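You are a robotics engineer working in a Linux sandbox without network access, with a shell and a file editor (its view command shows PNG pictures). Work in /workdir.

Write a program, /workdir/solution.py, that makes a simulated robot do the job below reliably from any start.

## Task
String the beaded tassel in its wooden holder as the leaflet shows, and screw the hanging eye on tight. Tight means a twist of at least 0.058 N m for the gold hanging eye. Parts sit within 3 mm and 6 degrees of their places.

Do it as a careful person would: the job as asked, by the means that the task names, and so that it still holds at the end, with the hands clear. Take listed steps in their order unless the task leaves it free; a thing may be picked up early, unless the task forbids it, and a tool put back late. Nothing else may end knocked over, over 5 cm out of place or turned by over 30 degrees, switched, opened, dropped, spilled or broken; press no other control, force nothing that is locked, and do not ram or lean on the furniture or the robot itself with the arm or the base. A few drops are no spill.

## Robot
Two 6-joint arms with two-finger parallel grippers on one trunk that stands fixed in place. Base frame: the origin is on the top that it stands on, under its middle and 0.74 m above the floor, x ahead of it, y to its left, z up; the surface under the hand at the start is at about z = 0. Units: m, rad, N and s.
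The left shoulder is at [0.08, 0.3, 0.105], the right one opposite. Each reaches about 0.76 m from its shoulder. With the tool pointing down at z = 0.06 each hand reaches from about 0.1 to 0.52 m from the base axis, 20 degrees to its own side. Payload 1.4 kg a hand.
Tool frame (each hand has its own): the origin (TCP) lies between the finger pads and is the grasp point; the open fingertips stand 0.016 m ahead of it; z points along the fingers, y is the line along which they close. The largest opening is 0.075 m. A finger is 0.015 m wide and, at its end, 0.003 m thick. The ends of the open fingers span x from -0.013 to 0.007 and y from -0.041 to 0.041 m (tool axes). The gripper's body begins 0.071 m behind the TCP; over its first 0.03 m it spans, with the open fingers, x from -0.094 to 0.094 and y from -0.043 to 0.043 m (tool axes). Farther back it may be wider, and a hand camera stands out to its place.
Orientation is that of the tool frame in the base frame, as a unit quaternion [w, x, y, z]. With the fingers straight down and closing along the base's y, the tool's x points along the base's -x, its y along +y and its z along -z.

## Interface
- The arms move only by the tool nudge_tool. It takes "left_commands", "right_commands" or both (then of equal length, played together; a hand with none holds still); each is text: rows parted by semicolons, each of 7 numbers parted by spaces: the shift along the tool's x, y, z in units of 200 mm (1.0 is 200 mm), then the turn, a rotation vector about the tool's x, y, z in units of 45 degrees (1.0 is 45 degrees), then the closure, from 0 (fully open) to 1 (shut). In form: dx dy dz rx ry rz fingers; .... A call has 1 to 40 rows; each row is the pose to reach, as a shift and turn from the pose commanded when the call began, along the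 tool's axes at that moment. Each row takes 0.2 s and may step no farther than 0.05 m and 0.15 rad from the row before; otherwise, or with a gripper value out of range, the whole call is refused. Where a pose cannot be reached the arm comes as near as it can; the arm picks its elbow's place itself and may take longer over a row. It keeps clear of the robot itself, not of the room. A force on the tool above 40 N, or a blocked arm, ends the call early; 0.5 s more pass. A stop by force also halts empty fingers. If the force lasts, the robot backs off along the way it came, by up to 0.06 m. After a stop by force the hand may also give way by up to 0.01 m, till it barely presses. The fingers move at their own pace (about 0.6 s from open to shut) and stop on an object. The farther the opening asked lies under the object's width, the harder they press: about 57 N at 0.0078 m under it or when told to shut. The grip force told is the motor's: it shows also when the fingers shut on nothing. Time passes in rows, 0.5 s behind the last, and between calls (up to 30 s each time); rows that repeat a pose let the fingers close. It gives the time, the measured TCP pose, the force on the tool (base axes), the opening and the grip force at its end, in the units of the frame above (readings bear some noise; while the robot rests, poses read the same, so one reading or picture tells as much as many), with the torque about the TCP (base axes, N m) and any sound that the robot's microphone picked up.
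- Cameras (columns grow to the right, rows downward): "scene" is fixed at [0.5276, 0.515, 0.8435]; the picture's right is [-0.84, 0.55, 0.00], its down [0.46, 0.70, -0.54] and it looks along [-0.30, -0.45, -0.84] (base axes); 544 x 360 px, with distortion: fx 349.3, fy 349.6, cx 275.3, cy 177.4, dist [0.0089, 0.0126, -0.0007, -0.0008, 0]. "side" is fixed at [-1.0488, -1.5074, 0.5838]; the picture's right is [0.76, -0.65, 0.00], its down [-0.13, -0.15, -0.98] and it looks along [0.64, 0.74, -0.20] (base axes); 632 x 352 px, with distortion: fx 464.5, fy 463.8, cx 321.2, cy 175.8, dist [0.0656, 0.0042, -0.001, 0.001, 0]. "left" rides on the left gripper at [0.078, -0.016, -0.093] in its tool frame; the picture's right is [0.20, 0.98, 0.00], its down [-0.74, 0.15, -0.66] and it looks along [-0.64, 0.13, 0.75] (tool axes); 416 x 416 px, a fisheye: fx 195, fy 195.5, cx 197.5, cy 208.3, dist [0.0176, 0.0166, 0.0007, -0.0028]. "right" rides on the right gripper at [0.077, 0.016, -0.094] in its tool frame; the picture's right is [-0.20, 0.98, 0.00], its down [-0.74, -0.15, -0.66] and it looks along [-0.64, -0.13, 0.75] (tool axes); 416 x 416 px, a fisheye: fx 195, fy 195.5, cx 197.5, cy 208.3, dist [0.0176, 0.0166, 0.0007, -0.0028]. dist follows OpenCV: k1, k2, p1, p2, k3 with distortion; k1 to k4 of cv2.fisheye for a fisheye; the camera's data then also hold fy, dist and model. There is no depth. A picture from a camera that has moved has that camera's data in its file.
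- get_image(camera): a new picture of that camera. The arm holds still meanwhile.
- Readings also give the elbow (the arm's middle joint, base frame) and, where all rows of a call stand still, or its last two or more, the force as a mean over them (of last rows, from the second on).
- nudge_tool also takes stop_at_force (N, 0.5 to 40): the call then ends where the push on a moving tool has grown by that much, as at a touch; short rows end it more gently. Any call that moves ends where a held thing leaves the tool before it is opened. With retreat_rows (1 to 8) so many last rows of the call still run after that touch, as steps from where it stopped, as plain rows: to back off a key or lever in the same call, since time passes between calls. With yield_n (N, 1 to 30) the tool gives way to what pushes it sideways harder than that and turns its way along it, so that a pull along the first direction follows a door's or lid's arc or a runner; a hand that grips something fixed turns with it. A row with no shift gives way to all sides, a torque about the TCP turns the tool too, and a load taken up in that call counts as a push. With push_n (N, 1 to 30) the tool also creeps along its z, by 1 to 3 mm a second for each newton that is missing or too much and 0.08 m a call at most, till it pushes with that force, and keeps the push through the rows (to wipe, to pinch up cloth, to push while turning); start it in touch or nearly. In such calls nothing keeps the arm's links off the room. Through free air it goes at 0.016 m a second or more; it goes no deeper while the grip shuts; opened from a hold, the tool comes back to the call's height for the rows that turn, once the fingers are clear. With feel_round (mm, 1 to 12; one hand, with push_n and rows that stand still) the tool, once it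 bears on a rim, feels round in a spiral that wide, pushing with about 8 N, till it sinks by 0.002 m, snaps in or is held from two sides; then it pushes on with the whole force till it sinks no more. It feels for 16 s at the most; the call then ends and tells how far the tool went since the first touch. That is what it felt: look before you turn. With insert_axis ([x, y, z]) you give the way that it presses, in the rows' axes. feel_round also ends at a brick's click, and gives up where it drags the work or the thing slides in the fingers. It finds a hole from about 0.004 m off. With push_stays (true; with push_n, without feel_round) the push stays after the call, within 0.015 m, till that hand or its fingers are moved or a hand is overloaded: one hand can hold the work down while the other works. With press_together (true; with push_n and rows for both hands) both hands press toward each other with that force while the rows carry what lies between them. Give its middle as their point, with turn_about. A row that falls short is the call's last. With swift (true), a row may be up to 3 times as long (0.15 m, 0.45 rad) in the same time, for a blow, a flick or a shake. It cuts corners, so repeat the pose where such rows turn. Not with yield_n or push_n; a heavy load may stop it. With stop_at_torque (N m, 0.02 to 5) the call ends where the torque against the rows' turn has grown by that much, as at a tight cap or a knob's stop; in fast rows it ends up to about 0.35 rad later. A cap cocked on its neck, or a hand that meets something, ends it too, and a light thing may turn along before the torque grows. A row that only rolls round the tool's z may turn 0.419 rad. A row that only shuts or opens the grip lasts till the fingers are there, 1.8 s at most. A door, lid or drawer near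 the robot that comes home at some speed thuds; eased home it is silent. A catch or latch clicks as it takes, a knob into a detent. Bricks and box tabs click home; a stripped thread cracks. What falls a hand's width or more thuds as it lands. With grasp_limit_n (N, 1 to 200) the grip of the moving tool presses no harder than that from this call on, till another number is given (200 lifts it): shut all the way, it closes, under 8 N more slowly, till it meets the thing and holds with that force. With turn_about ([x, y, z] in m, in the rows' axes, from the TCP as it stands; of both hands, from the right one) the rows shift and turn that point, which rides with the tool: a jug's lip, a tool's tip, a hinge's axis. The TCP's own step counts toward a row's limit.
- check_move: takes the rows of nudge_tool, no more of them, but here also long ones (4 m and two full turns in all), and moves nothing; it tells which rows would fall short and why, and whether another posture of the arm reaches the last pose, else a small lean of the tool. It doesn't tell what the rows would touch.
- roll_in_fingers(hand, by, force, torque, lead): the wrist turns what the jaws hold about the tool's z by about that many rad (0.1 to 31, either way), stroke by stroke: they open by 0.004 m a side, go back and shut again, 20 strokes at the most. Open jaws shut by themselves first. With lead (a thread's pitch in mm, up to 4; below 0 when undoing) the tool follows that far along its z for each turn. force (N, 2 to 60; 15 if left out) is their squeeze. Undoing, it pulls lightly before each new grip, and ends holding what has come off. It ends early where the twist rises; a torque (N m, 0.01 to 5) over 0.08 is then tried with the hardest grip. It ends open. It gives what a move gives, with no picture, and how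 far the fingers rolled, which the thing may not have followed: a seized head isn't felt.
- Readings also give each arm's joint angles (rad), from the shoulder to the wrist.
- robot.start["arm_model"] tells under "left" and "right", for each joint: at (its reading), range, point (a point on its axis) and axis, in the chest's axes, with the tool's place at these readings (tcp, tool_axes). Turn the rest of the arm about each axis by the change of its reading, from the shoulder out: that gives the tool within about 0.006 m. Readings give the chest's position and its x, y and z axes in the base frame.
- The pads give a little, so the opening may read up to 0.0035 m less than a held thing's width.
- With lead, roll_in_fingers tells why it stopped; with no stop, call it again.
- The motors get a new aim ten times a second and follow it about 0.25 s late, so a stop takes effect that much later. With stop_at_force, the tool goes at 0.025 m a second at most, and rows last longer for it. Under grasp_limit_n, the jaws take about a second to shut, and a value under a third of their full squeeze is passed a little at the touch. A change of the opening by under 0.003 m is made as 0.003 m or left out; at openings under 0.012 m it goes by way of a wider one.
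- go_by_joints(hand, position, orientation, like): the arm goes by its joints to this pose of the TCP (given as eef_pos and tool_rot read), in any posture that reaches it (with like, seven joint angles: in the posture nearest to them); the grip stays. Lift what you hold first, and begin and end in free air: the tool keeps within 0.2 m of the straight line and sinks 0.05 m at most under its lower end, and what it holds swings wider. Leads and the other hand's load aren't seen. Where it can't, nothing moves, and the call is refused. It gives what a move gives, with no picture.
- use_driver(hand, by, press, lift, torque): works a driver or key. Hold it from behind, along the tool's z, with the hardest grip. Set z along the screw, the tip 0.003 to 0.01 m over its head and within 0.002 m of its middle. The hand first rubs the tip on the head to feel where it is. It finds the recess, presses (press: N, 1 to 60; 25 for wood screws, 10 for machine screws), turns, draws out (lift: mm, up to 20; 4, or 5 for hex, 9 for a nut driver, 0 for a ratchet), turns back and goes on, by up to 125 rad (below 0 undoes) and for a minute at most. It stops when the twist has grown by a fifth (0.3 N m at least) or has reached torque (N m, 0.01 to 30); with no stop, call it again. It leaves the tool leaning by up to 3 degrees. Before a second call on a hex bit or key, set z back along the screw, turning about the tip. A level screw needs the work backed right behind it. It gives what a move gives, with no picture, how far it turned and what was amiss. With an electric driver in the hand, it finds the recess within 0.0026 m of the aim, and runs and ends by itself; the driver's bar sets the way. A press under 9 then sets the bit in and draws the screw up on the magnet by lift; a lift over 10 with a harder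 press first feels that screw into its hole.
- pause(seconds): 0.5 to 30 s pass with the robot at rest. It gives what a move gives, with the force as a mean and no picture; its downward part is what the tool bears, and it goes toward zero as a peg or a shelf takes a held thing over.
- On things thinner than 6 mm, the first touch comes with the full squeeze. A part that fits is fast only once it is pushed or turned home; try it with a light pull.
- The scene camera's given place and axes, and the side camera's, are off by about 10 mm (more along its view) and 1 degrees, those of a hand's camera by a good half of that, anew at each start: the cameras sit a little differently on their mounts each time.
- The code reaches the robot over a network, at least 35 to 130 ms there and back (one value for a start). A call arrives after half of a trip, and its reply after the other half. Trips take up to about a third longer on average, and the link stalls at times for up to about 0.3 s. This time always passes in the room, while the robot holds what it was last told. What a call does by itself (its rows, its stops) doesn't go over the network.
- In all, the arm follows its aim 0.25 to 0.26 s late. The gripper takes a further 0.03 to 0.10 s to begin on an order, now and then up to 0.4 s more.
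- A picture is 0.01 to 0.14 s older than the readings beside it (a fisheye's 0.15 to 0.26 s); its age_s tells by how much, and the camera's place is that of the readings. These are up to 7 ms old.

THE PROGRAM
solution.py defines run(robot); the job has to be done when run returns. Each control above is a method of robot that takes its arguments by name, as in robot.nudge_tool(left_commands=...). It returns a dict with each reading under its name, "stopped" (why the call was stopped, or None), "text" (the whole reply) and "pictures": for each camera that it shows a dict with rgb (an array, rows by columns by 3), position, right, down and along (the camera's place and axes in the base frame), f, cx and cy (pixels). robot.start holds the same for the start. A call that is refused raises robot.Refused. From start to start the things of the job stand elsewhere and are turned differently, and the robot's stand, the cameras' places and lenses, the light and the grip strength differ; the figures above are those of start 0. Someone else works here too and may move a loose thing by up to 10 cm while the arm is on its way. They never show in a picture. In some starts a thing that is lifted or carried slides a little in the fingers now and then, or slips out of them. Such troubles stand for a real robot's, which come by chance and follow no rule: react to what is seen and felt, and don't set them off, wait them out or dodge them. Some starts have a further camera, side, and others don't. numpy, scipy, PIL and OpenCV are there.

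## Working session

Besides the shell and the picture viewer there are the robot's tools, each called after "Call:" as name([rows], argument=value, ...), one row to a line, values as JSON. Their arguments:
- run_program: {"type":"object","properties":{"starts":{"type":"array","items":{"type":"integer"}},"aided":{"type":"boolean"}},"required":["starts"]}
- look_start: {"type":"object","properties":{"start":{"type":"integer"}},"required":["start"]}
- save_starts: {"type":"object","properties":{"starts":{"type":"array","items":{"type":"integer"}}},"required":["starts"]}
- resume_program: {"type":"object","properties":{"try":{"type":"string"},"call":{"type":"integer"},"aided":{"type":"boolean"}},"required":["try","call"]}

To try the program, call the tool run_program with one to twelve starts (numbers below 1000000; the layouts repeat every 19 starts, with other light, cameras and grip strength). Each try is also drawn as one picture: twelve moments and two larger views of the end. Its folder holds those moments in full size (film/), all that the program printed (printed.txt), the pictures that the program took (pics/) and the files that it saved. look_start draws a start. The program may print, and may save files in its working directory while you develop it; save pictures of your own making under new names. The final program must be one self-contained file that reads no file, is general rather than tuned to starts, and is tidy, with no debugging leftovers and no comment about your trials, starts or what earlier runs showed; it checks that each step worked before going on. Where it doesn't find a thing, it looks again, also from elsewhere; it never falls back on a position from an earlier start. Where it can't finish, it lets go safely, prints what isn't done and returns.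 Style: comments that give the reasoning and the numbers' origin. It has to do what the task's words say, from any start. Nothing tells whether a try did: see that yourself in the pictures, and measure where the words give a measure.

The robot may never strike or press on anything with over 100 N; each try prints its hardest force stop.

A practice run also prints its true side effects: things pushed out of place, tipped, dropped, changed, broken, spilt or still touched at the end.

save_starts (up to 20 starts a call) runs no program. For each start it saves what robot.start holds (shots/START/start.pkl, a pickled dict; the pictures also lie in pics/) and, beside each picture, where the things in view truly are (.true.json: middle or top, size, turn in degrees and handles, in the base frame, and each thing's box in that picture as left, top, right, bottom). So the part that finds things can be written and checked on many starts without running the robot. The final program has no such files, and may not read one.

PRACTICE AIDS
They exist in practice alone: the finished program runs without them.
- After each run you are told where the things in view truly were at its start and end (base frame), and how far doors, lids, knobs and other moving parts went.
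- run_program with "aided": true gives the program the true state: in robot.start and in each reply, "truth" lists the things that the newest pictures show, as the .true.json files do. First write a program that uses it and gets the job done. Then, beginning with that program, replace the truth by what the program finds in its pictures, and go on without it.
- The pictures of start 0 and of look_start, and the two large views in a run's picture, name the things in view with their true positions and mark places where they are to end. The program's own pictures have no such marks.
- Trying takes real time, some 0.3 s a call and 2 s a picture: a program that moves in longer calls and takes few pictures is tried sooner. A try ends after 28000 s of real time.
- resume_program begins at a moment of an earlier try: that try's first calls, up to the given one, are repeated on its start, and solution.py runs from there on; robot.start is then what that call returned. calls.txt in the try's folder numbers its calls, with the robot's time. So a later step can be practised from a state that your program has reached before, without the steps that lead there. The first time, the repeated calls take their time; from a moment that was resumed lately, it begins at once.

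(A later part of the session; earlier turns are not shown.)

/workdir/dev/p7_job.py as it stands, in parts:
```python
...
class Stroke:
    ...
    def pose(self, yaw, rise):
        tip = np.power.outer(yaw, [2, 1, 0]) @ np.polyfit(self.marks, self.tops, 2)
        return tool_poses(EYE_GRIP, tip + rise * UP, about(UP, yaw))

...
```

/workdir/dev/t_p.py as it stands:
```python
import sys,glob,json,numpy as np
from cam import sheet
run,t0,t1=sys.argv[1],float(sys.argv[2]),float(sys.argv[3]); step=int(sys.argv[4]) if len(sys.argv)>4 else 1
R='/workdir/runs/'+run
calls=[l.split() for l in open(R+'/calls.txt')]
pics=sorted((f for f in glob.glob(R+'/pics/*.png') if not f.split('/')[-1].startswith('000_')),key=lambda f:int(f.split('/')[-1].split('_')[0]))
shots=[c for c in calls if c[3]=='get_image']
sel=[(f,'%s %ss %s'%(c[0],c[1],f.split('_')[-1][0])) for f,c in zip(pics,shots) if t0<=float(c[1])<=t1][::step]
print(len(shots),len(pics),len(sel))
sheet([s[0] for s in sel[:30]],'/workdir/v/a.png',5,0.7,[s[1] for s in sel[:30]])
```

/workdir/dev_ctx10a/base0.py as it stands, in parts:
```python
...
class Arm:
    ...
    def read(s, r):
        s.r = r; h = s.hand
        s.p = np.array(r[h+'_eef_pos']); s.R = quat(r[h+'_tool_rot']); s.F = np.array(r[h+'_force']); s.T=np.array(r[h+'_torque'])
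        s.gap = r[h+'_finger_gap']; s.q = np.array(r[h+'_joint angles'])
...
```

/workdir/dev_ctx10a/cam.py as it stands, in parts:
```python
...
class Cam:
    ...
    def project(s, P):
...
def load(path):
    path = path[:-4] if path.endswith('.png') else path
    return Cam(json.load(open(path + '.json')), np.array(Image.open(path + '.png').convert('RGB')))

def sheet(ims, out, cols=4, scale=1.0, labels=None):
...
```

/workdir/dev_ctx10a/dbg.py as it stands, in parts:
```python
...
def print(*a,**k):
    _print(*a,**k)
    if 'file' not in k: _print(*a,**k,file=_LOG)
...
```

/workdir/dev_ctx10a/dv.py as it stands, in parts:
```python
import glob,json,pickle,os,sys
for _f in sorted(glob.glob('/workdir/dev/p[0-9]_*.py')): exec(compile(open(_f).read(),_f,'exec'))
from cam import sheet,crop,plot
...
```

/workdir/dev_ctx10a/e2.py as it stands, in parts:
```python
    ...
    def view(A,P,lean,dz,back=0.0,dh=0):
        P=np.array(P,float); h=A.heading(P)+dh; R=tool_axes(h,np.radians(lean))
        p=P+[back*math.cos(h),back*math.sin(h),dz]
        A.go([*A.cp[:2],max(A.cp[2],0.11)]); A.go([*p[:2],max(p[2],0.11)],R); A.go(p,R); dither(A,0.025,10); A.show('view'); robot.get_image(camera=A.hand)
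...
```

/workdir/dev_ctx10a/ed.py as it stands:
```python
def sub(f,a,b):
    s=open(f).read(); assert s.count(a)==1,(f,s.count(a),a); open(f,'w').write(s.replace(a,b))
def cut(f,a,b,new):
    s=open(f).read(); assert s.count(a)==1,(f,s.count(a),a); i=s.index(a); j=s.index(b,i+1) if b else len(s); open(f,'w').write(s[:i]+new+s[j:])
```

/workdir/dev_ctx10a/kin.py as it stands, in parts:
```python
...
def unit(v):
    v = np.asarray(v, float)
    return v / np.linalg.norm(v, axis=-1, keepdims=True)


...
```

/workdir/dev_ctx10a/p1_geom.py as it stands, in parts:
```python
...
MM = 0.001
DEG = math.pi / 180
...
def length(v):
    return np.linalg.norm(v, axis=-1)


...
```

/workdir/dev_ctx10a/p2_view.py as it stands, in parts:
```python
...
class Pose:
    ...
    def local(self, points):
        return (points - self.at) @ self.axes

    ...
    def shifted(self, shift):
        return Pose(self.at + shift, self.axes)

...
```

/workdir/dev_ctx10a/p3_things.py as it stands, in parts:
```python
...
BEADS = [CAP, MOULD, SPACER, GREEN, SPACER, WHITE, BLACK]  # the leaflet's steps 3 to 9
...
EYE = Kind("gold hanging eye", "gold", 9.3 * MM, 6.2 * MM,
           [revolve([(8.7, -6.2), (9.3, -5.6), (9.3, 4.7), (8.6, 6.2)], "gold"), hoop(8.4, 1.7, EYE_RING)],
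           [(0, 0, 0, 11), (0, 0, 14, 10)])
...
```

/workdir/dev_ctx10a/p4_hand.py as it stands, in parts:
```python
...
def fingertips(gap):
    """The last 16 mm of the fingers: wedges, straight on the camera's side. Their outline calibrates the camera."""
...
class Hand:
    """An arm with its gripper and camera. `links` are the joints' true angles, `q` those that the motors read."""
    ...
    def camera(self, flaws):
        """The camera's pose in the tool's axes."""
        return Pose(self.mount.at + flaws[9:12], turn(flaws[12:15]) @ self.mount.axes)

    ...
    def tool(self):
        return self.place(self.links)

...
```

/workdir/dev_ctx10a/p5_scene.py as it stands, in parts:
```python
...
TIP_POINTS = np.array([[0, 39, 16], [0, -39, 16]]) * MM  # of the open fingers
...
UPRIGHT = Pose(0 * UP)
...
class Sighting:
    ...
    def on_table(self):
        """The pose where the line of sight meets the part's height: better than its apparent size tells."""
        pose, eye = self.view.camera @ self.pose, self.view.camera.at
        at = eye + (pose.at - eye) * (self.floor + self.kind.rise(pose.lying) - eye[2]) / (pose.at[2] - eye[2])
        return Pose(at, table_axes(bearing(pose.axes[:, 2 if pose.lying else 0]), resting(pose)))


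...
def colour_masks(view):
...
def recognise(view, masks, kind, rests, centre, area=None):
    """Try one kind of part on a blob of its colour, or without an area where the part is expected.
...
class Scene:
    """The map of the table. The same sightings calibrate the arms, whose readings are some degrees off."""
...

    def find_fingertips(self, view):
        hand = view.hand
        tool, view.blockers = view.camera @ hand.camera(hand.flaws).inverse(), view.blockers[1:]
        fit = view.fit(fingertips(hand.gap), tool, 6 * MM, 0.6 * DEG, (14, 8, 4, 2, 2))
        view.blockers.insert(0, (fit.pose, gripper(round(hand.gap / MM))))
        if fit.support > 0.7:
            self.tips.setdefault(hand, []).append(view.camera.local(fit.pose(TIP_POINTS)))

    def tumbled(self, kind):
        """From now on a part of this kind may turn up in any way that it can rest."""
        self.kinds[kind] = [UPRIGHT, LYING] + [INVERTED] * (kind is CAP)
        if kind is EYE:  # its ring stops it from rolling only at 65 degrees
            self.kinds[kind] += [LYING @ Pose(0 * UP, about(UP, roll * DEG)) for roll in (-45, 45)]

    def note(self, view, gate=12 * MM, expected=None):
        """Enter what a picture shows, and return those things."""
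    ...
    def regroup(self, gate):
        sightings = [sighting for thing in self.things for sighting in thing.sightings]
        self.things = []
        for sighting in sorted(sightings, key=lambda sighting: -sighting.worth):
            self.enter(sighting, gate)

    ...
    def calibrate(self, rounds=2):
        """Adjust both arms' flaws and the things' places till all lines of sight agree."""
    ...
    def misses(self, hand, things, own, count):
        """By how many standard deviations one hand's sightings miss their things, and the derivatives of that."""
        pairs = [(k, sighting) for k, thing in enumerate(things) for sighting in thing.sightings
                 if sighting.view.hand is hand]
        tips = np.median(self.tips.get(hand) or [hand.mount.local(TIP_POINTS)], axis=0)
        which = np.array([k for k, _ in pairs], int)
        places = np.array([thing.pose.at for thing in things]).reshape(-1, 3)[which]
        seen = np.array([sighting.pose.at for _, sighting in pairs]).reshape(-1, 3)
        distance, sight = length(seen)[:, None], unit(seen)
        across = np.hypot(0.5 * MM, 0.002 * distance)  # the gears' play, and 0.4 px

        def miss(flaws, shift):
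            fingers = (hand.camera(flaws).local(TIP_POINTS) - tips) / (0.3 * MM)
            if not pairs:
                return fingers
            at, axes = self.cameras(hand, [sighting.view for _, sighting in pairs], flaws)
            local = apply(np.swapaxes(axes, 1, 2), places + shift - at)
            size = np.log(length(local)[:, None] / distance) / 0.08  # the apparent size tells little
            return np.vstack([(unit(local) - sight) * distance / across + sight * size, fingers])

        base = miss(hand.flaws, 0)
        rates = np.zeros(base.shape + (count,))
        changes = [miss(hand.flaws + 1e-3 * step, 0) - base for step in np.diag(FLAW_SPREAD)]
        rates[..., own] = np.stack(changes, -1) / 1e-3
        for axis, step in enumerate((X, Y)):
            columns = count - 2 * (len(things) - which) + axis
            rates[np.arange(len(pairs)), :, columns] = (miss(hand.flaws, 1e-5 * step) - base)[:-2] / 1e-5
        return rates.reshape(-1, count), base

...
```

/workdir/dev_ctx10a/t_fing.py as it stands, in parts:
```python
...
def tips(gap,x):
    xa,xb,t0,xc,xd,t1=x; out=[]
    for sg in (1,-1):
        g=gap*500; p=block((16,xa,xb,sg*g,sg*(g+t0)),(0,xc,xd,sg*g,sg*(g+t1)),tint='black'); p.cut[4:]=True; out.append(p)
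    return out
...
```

```bash
cd /workdir/dev; cat > /tmp/e.py <<'EOF'
from ed import *
f = 'p5_scene.py'
cut(f, '''    def find_fingertips(self, view):''', '''    def tumbled(self, kind):''', '''    def find_fingertips(self, view):
        """Where a camera sees its own fingers tells how it sits on its mount. That is least certain along its view,
        and a fit that begins over 9 mm off that way finds only one finger. So it begins at several depths."""
        hand, middle = view.hand, TIP_POINTS.mean(0)
        (tool, pieces), other = view.blockers
        view.blockers, sight = [other], unit(tool(middle) - view.camera.at)
        fit = max((view.fit(fingertips(hand.gap), tool.shifted(depth * sight), 6 * MM, 0.6 * DEG)
                   for depth in np.arange(-32, 33, 8) * MM), key=lambda fit: fit.support)
        view.blockers = [(fit.pose, pieces), other]
        if fit.support > 0.7:
            self.tips.setdefault(hand, []).append(view.camera.local(fit.pose(TIP_POINTS)))
            hand.flaws[9:12] += middle - tool.local(fit.pose(middle))  # roughly, for the next pictures

''')
sub(f, '''        tips = np.median(self.tips.get(hand) or [hand.mount.local(TIP_POINTS)], axis=0)
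''', '''        tips = np.median(self.tips[hand], axis=0) if hand in self.tips else None
''')
sub(f, '''            fingers = (hand.camera(flaws).local(TIP_POINTS) - tips) / (0.3 * MM)
''', '''            fingers = 0 * TIP_POINTS if tips is None else (hand.camera(flaws).local(TIP_POINTS) - tips) / (0.3 * MM)
''')
EOF
cat ed.py; PYTHONPATH=.:$PYTHONPATH python3 /tmp/e.py; diff p5_scene.py ../dev_ctx10a/p5_scene.py; ls ../runs/*/log.pkl | awk -F/ '{print $3}' | tr '\n' ' '
```

```text
def sub(f,a,b):
    s=open(f).read(); assert s.count(a)==1,(f,s.count(a),a); open(f,'w').write(s.replace(a,b))
def cut(f,a,b,new):
    s=open(f).read(); assert s.count(a)==1,(f,s.count(a),a); i=s.index(a); j=s.index(b,i+1) if b else len(s); open(f,'w').write(s[:i]+new+s[j:])
136,143c136,139
<         """Where a camera sees its own fingers tells how it sits on its mount. That is least certain along its view,
<         and a fit that begins over 9 mm off that way finds only one finger. So it begins at several depths."""
<         hand, middle = view.hand, TIP_POINTS.mean(0)
<         (tool, pieces), other = view.blockers
<         view.blockers, sight = [other], unit(tool(middle) - view.camera.at)
<         fit = max((view.fit(fingertips(hand.gap), tool.shifted(depth * sight), 6 * MM, 0.6 * DEG)
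<                    for depth in np.arange(-32, 33, 8) * MM), key=lambda fit: fit.support)
<         view.blockers = [(fit.pose, pieces), other]
---
>         hand = view.hand
>         tool, view.blockers = view.camera @ hand.camera(hand.flaws).inverse(), view.blockers[1:]
>         fit = view.fit(fingertips(hand.gap), tool, 6 * MM, 0.6 * DEG, (14, 8, 4, 2, 2))
>         view.blockers.insert(0, (fit.pose, gripper(round(hand.gap / MM))))
146d141
<             hand.flaws[9:12] += middle - tool.local(fit.pose(middle))  # roughly, for the next pictures
225c220
<         tips = np.median(self.tips[hand], axis=0) if hand in self.tips else None
---
>         tips = np.median(self.tips.get(hand) or [hand.mount.local(TIP_POINTS)], axis=0)
233c228
<             fingers = 0 * TIP_POINTS if tips is None else (hand.camera(flaws).local(TIP_POINTS) - tips) / (0.3 * MM)
---
>             fingers = (hand.camera(flaws).local(TIP_POINTS) - tips) / (0.3 * MM)
005_start10 005_start29 005_start48 006_start10 006_start29 007_start10 007_start67 008_start0 009_start0 010_start0 010_start10 010_start12 011_start0 012_start0 013_start0 014_start0 015_start0 016_start0 017_start0 018_start0 019_start0 020_start0 021_start0 022_start0 023_start0 024_start0 025_start0 026_start0 027_start0 028_start0 029_start1 029_start2 029_start3 030_start1 030_start2 030_start3 034_start1 034_start2 034_start3 034_start4 034_start5 034_start6 035_start5 036_start2 039_start1 039_start2 039_start3 039_start4 039_start5 039_start6 040_start1 040_start2 040_start3 040_start4 040_start5 040_start6 041_start10 041_start11 041_start12 041_start13 041_start14 041_start15 041_start16 041_start17 041_start6 041_start7 041_start8 041_start9 042_start0 042_start18 042_start20 042_start21 042_start22 042_start23 042_start25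 042_start26 042_start28 042_start7 042_start9 043_start25 045_start0 045_start1 045_start2 045_start3 045_start4 045_start5 045_start6 045_start7 045_start8 045_start9 046_start6 047_start6 049_start6 050_start24 050_start25 050_start30 050_start31 050_start32 050_start33 050_start34 050_start35 050_start36 050_start37 050_start38 050_start39 052_start102 052_start109 056_start40 056_start41 056_start42 056_start43 056_start44 056_start45 056_start46 056_start47 056_start49 056_start50 057_start46 058_start47 060_start113 060_start116 060_start120 060_start122 062_start137 062_start141 062_start146 
```

```bash
cd /workdir/dev; cat > t_sv.py <<'EOF'
import sys,glob
src=sys.argv[1]
for _f in sorted(glob.glob(src+'/p[0-9]_*.py')): exec(compile(open(_f).read(),_f,'exec'))
import pickle,types,os
np.set_printoptions(precision=1,suppress=True,linewidth=190)
runs={}
for f in sorted(glob.glob('/workdir/runs/0[4-6]*/log.pkl')):
    r=f.split('/')[3]
    if os.path.exists(f.replace('log.pkl','state_0.pkl')): runs[r.split('start')[1]]=f
names=sys.argv[2:] or sorted(runs,key=int)
for s in names:
    d=pickle.load(open(runs[s],'rb')); T=d['start'].get('truth')
    if not T: continue
    rb=types.SimpleNamespace(start=d['start']); H={h:Hand(rb,h) for h in('left','right')}; H['left'].other,H['right'].other=H['right'],H['left']
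    def look(e):
        h=H[e['cam']]; o=h.other; h.q,h.play,h.gap,o.q,o.play,o.gap=(e[k] for k in('q','play','gap','oq','oplay','ogap')); h.mount=Pose(*e['mount'])
        rb.get_image=lambda camera:{'pictures':{camera:e['pic']}}; v=h.look(); v.n=e['n']; return v
    sc=Scene(tuple(H.values()))
    for e in d['log'][:12]:
        v=look(e); sc.find_fingertips(v); sc.note(v,40*MM)
    for gate in (25,12): sc.calibrate(4); sc.regroup(gate*MM)
    sc.calibrate()
    errs=[]
    for th in sc.things:
        c=[t['centre'] for t in T if t['name']==th.kind.name]
        if th.worth>0.6 and c and th.kind is not EYE: errs.append(min(((th.pose.at-p)[:2]/MM for p in c),key=length))
    errs=np.array(errs); errs=errs[length(errs)<30]; mean=errs.mean(0)
    # close sightings in later pictures, against the truth
    E={'left':[],'right':[]}
    for e in d['log'][12:]:
        if e['gap']<0.03 or e['gap']>0.065 or not e['truth']: continue
        v=look(e)
        if v.hand.tool.at[2]>0.09: continue
        for t in e['truth']:
            k=next((k for k in BEADS if k.name==t['name']),None); p=np.array(t['centre'])
            if k and t['tilt']<3 and p[2]<0.013 and length(p-v.hand.tool.at)<0.08:
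                g=recognise(v,colour_masks(v),k,[UPRIGHT],v.project(p+np.append(mean,0)*MM))
                E[e['cam']].append(length((g.on_table().at-p)[:2]/MM-mean) if g else np.nan)
    print(s,'tips',[len(sc.tips.get(h,[])) for h in H.values()],'n',len(errs),'sight',sum(len(t.sightings) for t in sc.things),'map rms %.1f'%np.sqrt((length(errs-mean)**2).mean()),'shift',mean,'L',np.array(E['left'][:6]),'R',np.array(E['right'][:6]),flush=True)
EOF
(python3 t_sv.py /workdir/dev > /tmp/new.txt 2>&1 &) ; timeout 560 python3 t_sv.py /workdir/dev_ctx10a > /tmp/old.txt 2>&1; sleep 5; wc -l /tmp/old.txt /tmp/new.txt; grep "^137\|^9 \|^146\|^6 " /tmp/old.txt /tmp/new.txt
```

```text
  48 /tmp/old.txt
  31 /tmp/new.txt
  79 total
/tmp/old.txt:6 tips [5, 5] n 8 sight 70 map rms 2.2 shift [2.7 4.2] L [5.2] R []
/tmp/old.txt:9 tips [5, 5] n 8 sight 74 map rms 3.1 shift [2.6 3.3] L [7.3 5.7 3.9 2.8 nan 4.5] R [4.3 5.4 4.6 5.2 3.6 3.5]
/tmp/old.txt:137 tips [0, 5] n 8 sight 66 map rms 3.5 shift [ 7.3 -1.1] L [nan nan nan nan nan nan] R [ 7.3  2.5  nan  nan 15.7  nan]
/tmp/old.txt:146 tips [6, 6] n 8 sight 72 map rms 1.4 shift [-6.4  1.4] L [2.2 3.5 0.8 1.8 2.7] R [4.6 9.5 nan]
/tmp/new.txt:6 tips [6, 6] n 8 sight 72 map rms 2.5 shift [3.4 4.4] L [6.7] R []
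/tmp/new.txt:9 tips [6, 6] n 8 sight 74 map rms 3.2 shift [2.5 3.3] L [7.6 6.  4.  2.9 nan 4.7] R [4.3 5.4 4.9 5.5 3.7 3.4]
```

```bash
sleep 240; cd /workdir/dev; wc -l /tmp/new.txt; paste <(cut -d' ' -f1-12 /tmp/old.txt | sed 's/shift.*//') <(sed 's/shift.*//' /tmp/new.txt); grep "^137" /tmp/new.txt
```

```text
48 /tmp/new.txt
0 tips [6, 6] n 8 sight 77 map rms 3.2 	0 tips [6, 6] n 8 sight 76 map rms 2.8 
1 tips [5, 5] n 8 sight 70 map rms 2.9 	1 tips [5, 5] n 8 sight 68 map rms 2.8 
2 tips [6, 6] n 7 sight 70 map rms 1.7 	2 tips [6, 6] n 8 sight 72 map rms 2.5 
3 tips [6, 5] n 8 sight 69 map rms 1.6 	3 tips [6, 5] n 8 sight 70 map rms 1.6 
4 tips [6, 6] n 8 sight 68 map rms 0.7 	4 tips [6, 6] n 8 sight 66 map rms 0.7 
5 tips [6, 6] n 8 sight 69 map rms 1.9 	5 tips [6, 6] n 8 sight 71 map rms 1.7 
6 tips [5, 5] n 8 sight 70 map rms 2.2 	6 tips [6, 6] n 8 sight 72 map rms 2.5 
7 tips [6, 6] n 8 sight 64 map rms 3.3 	7 tips [6, 6] n 8 sight 63 map rms 3.3 
8 tips [5, 6] n 8 sight 65 map rms 1.3 	8 tips [5, 6] n 8 sight 66 map rms 1.2 
9 tips [5, 5] n 8 sight 74 map rms 3.1 	9 tips [6, 6] n 8 sight 74 map rms 3.2 
18 tips [6, 5] n 8 sight 70 map rms 2.0 	18 tips [6, 6] n 8 sight 69 map rms 2.0 
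20 tips [6, 6] n 8 sight 66 map rms 3.2 	20 tips [6, 6] n 8 sight 65 map rms 3.1 
21 tips [6, 6] n 8 sight 74 map rms 1.6 	21 tips [6, 6] n 8 sight 74 map rms 1.3 
22 tips [6, 5] n 8 sight 72 map rms 1.5 	22 tips [6, 6] n 8 sight 71 map rms 1.4 
23 tips [6, 6] n 8 sight 71 map rms 1.4 	23 tips [6, 6] n 8 sight 73 map rms 1.4 
24 tips [6, 6] n 8 sight 69 map rms 1.3 	24 tips [6, 6] n 8 sight 71 map rms 1.4 
25 tips [5, 5] n 8 sight 70 map rms 1.7 	25 tips [5, 6] n 8 sight 76 map rms 1.9 
26 tips [6, 6] n 8 sight 67 map rms 2.9 	26 tips [6, 6] n 8 sight 69 map rms 2.9 
28 tips [5, 6] n 8 sight 73 map rms 3.3 	28 tips [5, 6] n 8 sight 72 map rms 3.3 
30 tips [6, 4] n 8 sight 68 map rms 3.0 	30 tips [6, 6] n 8 sight 69 map rms 2.8 
31 tips [6, 6] n 8 sight 73 map rms 2.4 	31 tips [6, 6] n 8 sight 72 map rms 2.4 
32 tips [6, 6] n 8 sight 72 map rms 2.5 	32 tips [6, 6] n 8 sight 73 map rms 2.5 
33 tips [6, 6] n 8 sight 72 map rms 1.7 	33 tips [6, 6] n 8 sight 73 map rms 1.6 
34 tips [6, 6] n 8 sight 74 map rms 1.1 	34 tips [6, 6] n 8 sight 70 map rms 1.1 
35 tips [6, 6] n 7 sight 68 map rms 2.1 	35 tips [6, 6] n 7 sight 68 map rms 1.9 
36 tips [6, 4] n 8 sight 72 map rms 1.3 	36 tips [6, 6] n 8 sight 72 map rms 1.2 
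37 tips [6, 6] n 8 sight 68 map rms 2.4 	37 tips [6, 6] n 8 sight 70 map rms 2.2 
38 tips [6, 6] n 8 sight 72 map rms 2.1 	38 tips [6, 6] n 8 sight 73 map rms 2.1 
39 tips [6, 6] n 8 sight 64 map rms 1.8 	39 tips [6, 6] n 8 sight 63 map rms 1.7 
40 tips [6, 5] n 8 sight 69 map rms 2.6 	40 tips [6, 6] n 8 sight 74 map rms 2.3 
41 tips [6, 5] n 8 sight 71 map rms 1.6 	41 tips [6, 5] n 8 sight 71 map rms 1.6 
42 tips [6, 5] n 8 sight 69 map rms 2.1 	42 tips [6, 6] n 8 sight 67 map rms 1.9 
43 tips [6, 6] n 8 sight 74 map rms 1.8 	43 tips [6, 6] n 8 sight 75 map rms 1.6 
44 tips [6, 5] n 8 sight 76 map rms 1.7 	44 tips [6, 6] n 8 sight 76 map rms 1.7 
45 tips [6, 6] n 8 sight 68 map rms 3.0 	45 tips [6, 6] n 8 sight 66 map rms 2.8 
46 tips [6, 5] n 8 sight 65 map rms 1.9 	46 tips [6, 6] n 8 sight 68 map rms 2.5 
47 tips [5, 6] n 8 sight 75 map rms 3.5 	47 tips [6, 6] n 8 sight 74 map rms 3.6 
49 tips [6, 6] n 8 sight 68 map rms 2.6 	49 tips [6, 6] n 8 sight 67 map rms 2.6 
50 tips [6, 6] n 8 sight 71 map rms 3.3 	50 tips [6, 6] n 8 sight 72 map rms 3.3 
102 tips [6, 6] n 8 sight 63 map rms 3.5 	102 tips [6, 6] n 8 sight 62 map rms 3.7 
109 tips [5, 5] n 7 sight 76 map rms 2.1 	109 tips [6, 6] n 8 sight 77 map rms 2.1 
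113 tips [6, 6] n 8 sight 67 map rms 1.8 	113 tips [6, 6] n 8 sight 70 map rms 1.8 
116 tips [6, 6] n 8 sight 73 map rms 1.8 	116 tips [6, 6] n 8 sight 76 map rms 1.9 
120 tips [5, 5] n 8 sight 71 map rms 1.9 	120 tips [5, 6] n 8 sight 71 map rms 1.9 
122 tips [6, 5] n 8 sight 64 map rms 1.9 	122 tips [6, 6] n 8 sight 64 map rms 1.8 
137 tips [0, 5] n 8 sight 66 map rms 3.5 	137 tips [6, 6] n 8 sight 67 map rms 0.6 
141 tips [6, 5] n 8 sight 66 map rms 1.5 	141 tips [6, 6] n 8 sight 67 map rms 1.6 
146 tips [6, 6] n 8 sight 72 map rms 1.4 	146 tips [6, 6] n 8 sight 72 map rms 1.5 
137 tips [6, 6] n 8 sight 67 map rms 0.6 shift [11.3 -2.3] L [1.1 2.3 1.1 0.8 0.9 1.4] R [3.7 1.7 nan 2.1 9.2 4.7]
```

```bash
cd /workdir/dev; for s in 141 146 144; do echo $s $(grep go_by ../runs/061_start$s/calls.txt | awk '{print $2}'); done; python3 t_p.py 061_start146 0 1
```

```text
141 527.3 528.0 723.6 726.3 761.6 763.8 796.4 798.7
146 595.6 599.5 623.0 626.8 647.3 651.5
144 528.8 531.1
200 200 0Traceback (most recent call last):
  File "/workdir/dev/t_p.py", line 10, in <module>
    sheet([s[0] for s in sel[:30]],'/workdir/v/a.png',5,0.7,[s[1] for s in sel[:30]])
    ~~~~~^^^^^^^^^^^^^^^^^^^^^^^^^^^^^^^^^^^^^^^^^^^^^^^^^^^^^^^^^^^^^^^^^^^^^^^^^^^^
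  File "/workdir/dev/cam.py", line 41, in sheet
    h = max(i.shape[0] for i in ims); w = max(i.shape[1] for i in ims); cols=min(cols,len(ims))
ValueError: max() iterable argument is empty
```

```bash
cd /workdir/dev; cat > t_p.py <<'EOF'
import sys,glob,json,numpy as np
from PIL import Image
from cam import sheet
run,t0,t1=sys.argv[1],float(sys.argv[2]),float(sys.argv[3]); half=int(sys.argv[4]) if len(sys.argv)>4 else 208; out=sys.argv[5] if len(sys.argv)>5 else 'a'
R='/workdir/runs/'+run
calls=[l.split() for l in open(R+'/calls.txt')]
pics=sorted((f for f in glob.glob(R+'/pics/*.png') if not f.split('/')[-1].startswith('000_')),key=lambda f:int(f.split('/')[-1].split('_')[0]))
shots=[c for c in calls if c[3]=='get_image']
sel=[(f,'%s %ss %s'%(c[0],c[1],f.split('_')[-1][0])) for f,c in zip(pics,shots) if t0<=float(c[1])<=t1][:24]
print(len(sel))
def cut(f):
    im=np.array(Image.open(f).convert('RGB')); return im if half==208 else im[195-half:195+half,200-half:200+half]
sheet([cut(s[0]) for s in sel],'/workdir/v/%s.png'%out,6,115/half,[s[1] for s in sel])
EOF
python3 t_p.py 061_start141 680 830 70 a; python3 t_p.py 061_start146 560 625 70 b
```

```text
24
23
```

View /workdir/v/a.png

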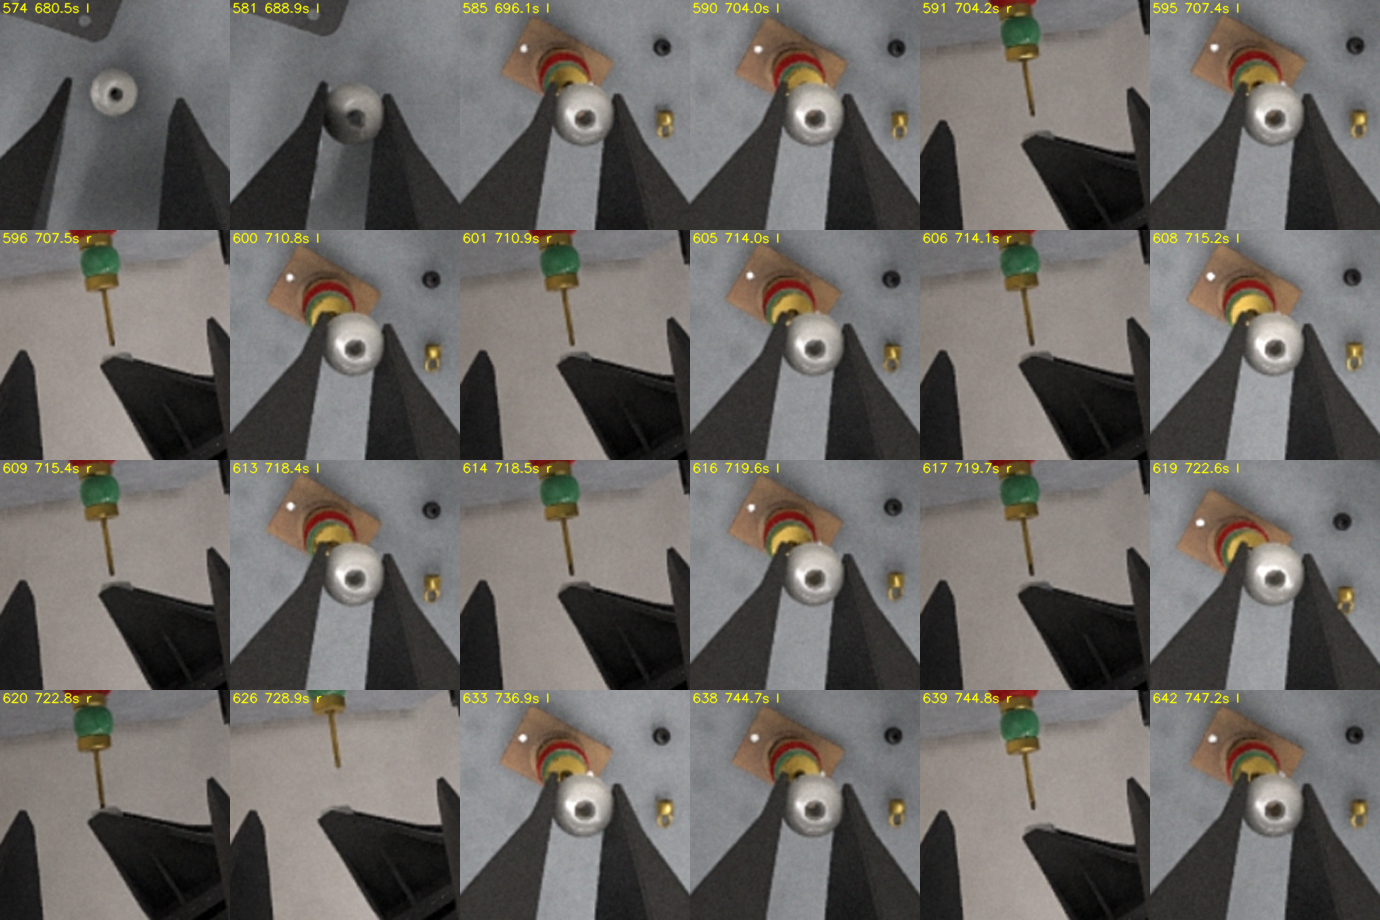

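View /workdir/v/b.png

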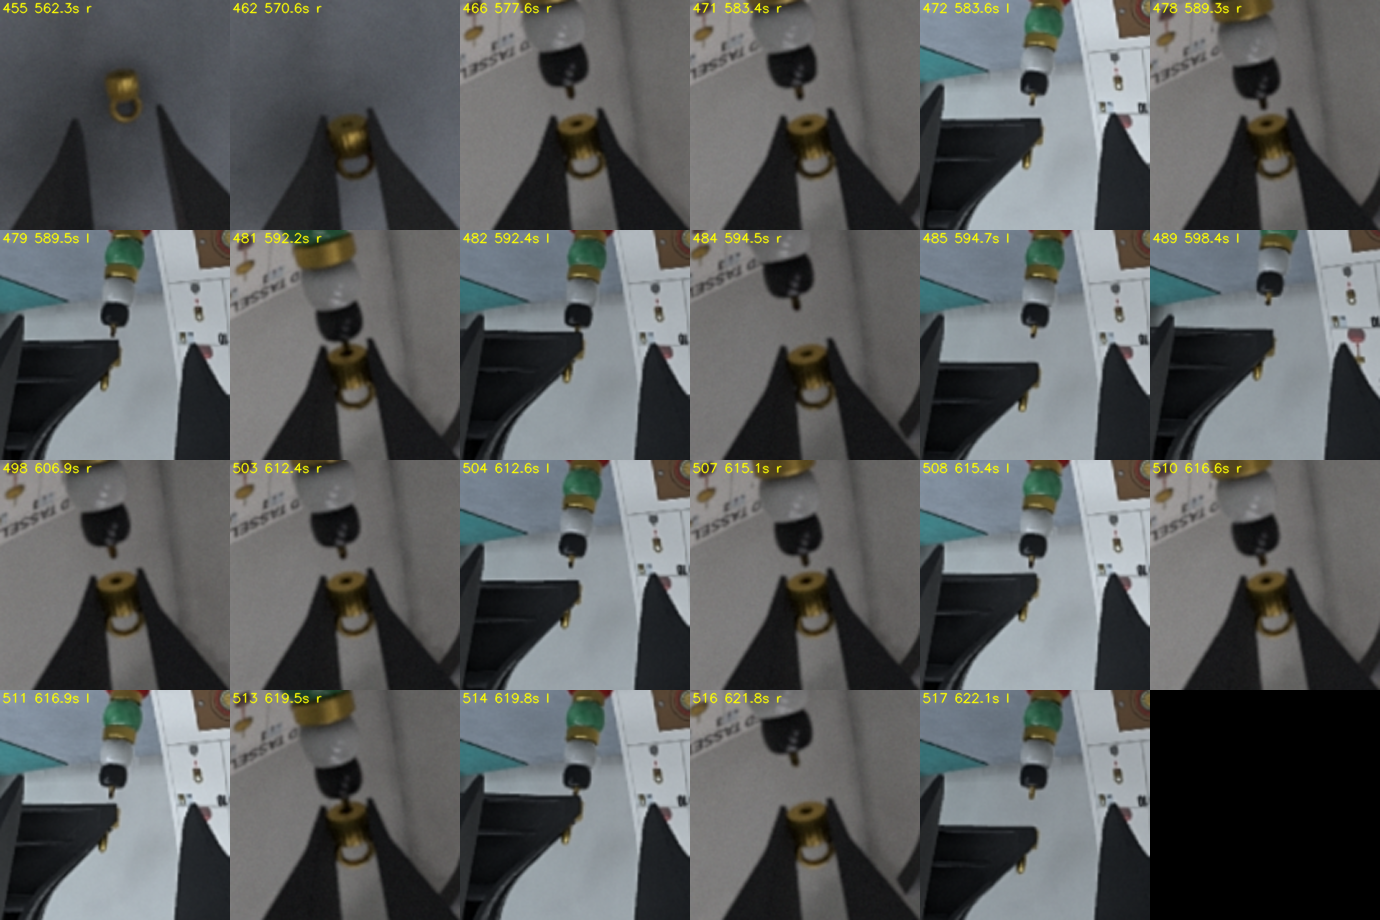

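```bash
cd /workdir/dev; ./mkfinal.sh; cp /workdir/solution.py /workdir/solution_063.py.bak; rm -rf /workdir/dev_ctx10b; mkdir /workdir/dev_ctx10b; cp *.py *.sh /workdir/dev_ctx10b; cd ..; python3 -m py_compile solution.py && echo compiled; grep -n -i -E "trial|earlier run|debug|truth|open\(|pickle|say\(|checkpoint|hook|sleep|start [0-9]|runs? " solution.py; sed -n 1,45p solution.py; tail -22 solution.py
```

```text
1909 lines 101030 chars
UNDEFINED set()
compiled
321:            run = np.append(0, np.cumsum(length(np.diff(flat[ring], axis=0))))
1224:    # The tips reach 7 mm under the part's middle, or nearly to the table. A pad's middle line runs 21 degrees
"""Strings the beaded tassel in its holder and screws the hanging eye on tight.

1. Survey. The hand cameras find the parts by colour and outline. The same pictures calibrate the arms, whose
   readings are some degrees off.
2. Stringing, in the leaflet's order: skirt, bell cap, mould, spacer, green bead, spacer, white bead, black bead, eye.
   Each part is looked at again right before it is taken. The bores leave under 1 mm of play on the rod, so the
   carrying hand's camera and the other hand's, at right angles to it, centre the part before it goes down.
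3. Screwing. One hand holds the skirt, and the other turns the eye in strokes till both feel the twist.

Each step is checked by the fingers' gap or in a picture. One that fails raises a Setback: the hands rise, look what
has become of the part, and try again.

The numbers: sizes and colours of the parts and of the gripper are measured in the hand cameras' pictures, the joints'
friction and play from commanded against read angles. Limits and tolerances are from the robot's description. No
place of a thing is built in. Units are m, rad and N unless a comment says otherwise.
"""
import collections
import contextlib
import functools
import itertools
import math
from dataclasses import dataclass, field, replace

import cv2
import numpy as np
from scipy.sparse.csgraph import dijkstra
from scipy.spatial import ConvexHull
from scipy.spatial.transform import Rotation

X, Y, UP = np.eye(3)
MM = 0.001
DEG = math.pi / 180
HEADINGS = np.arange(-180, 180, 10) * DEG


# ---------------------------------------------------------------- geometry

def unit(v):
    v = np.asarray(v, float)
    return v / np.maximum(np.linalg.norm(v, axis=-1, keepdims=True), 1e-12)


def length(v):
    return np.linalg.norm(v, axis=-1)

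                self.put_down(loaded[0])

    def withdraw(self):
        """Put down what is held, and take both hands up and away."""
        for hand in self.hands:
            with contextlib.suppress(*FAILURES):
                if hand.load:
                    self.put_down(hand)
        for hand in self.hands + self.hands[:1]:  # the first may have to wait for the second to be out of its way
            with contextlib.suppress(*FAILURES):
                hand.grip(OPEN)
                self.make_way(hand)


def run(robot):
    job = Job(robot)
    try:
        job.assemble()
    finally:
        job.withdraw()
        left = "; ".join(words for words, _, _ in job.steps())
        print(f"Not done: {left}." if left else "The tassel is strung and its eye is tight.")
```

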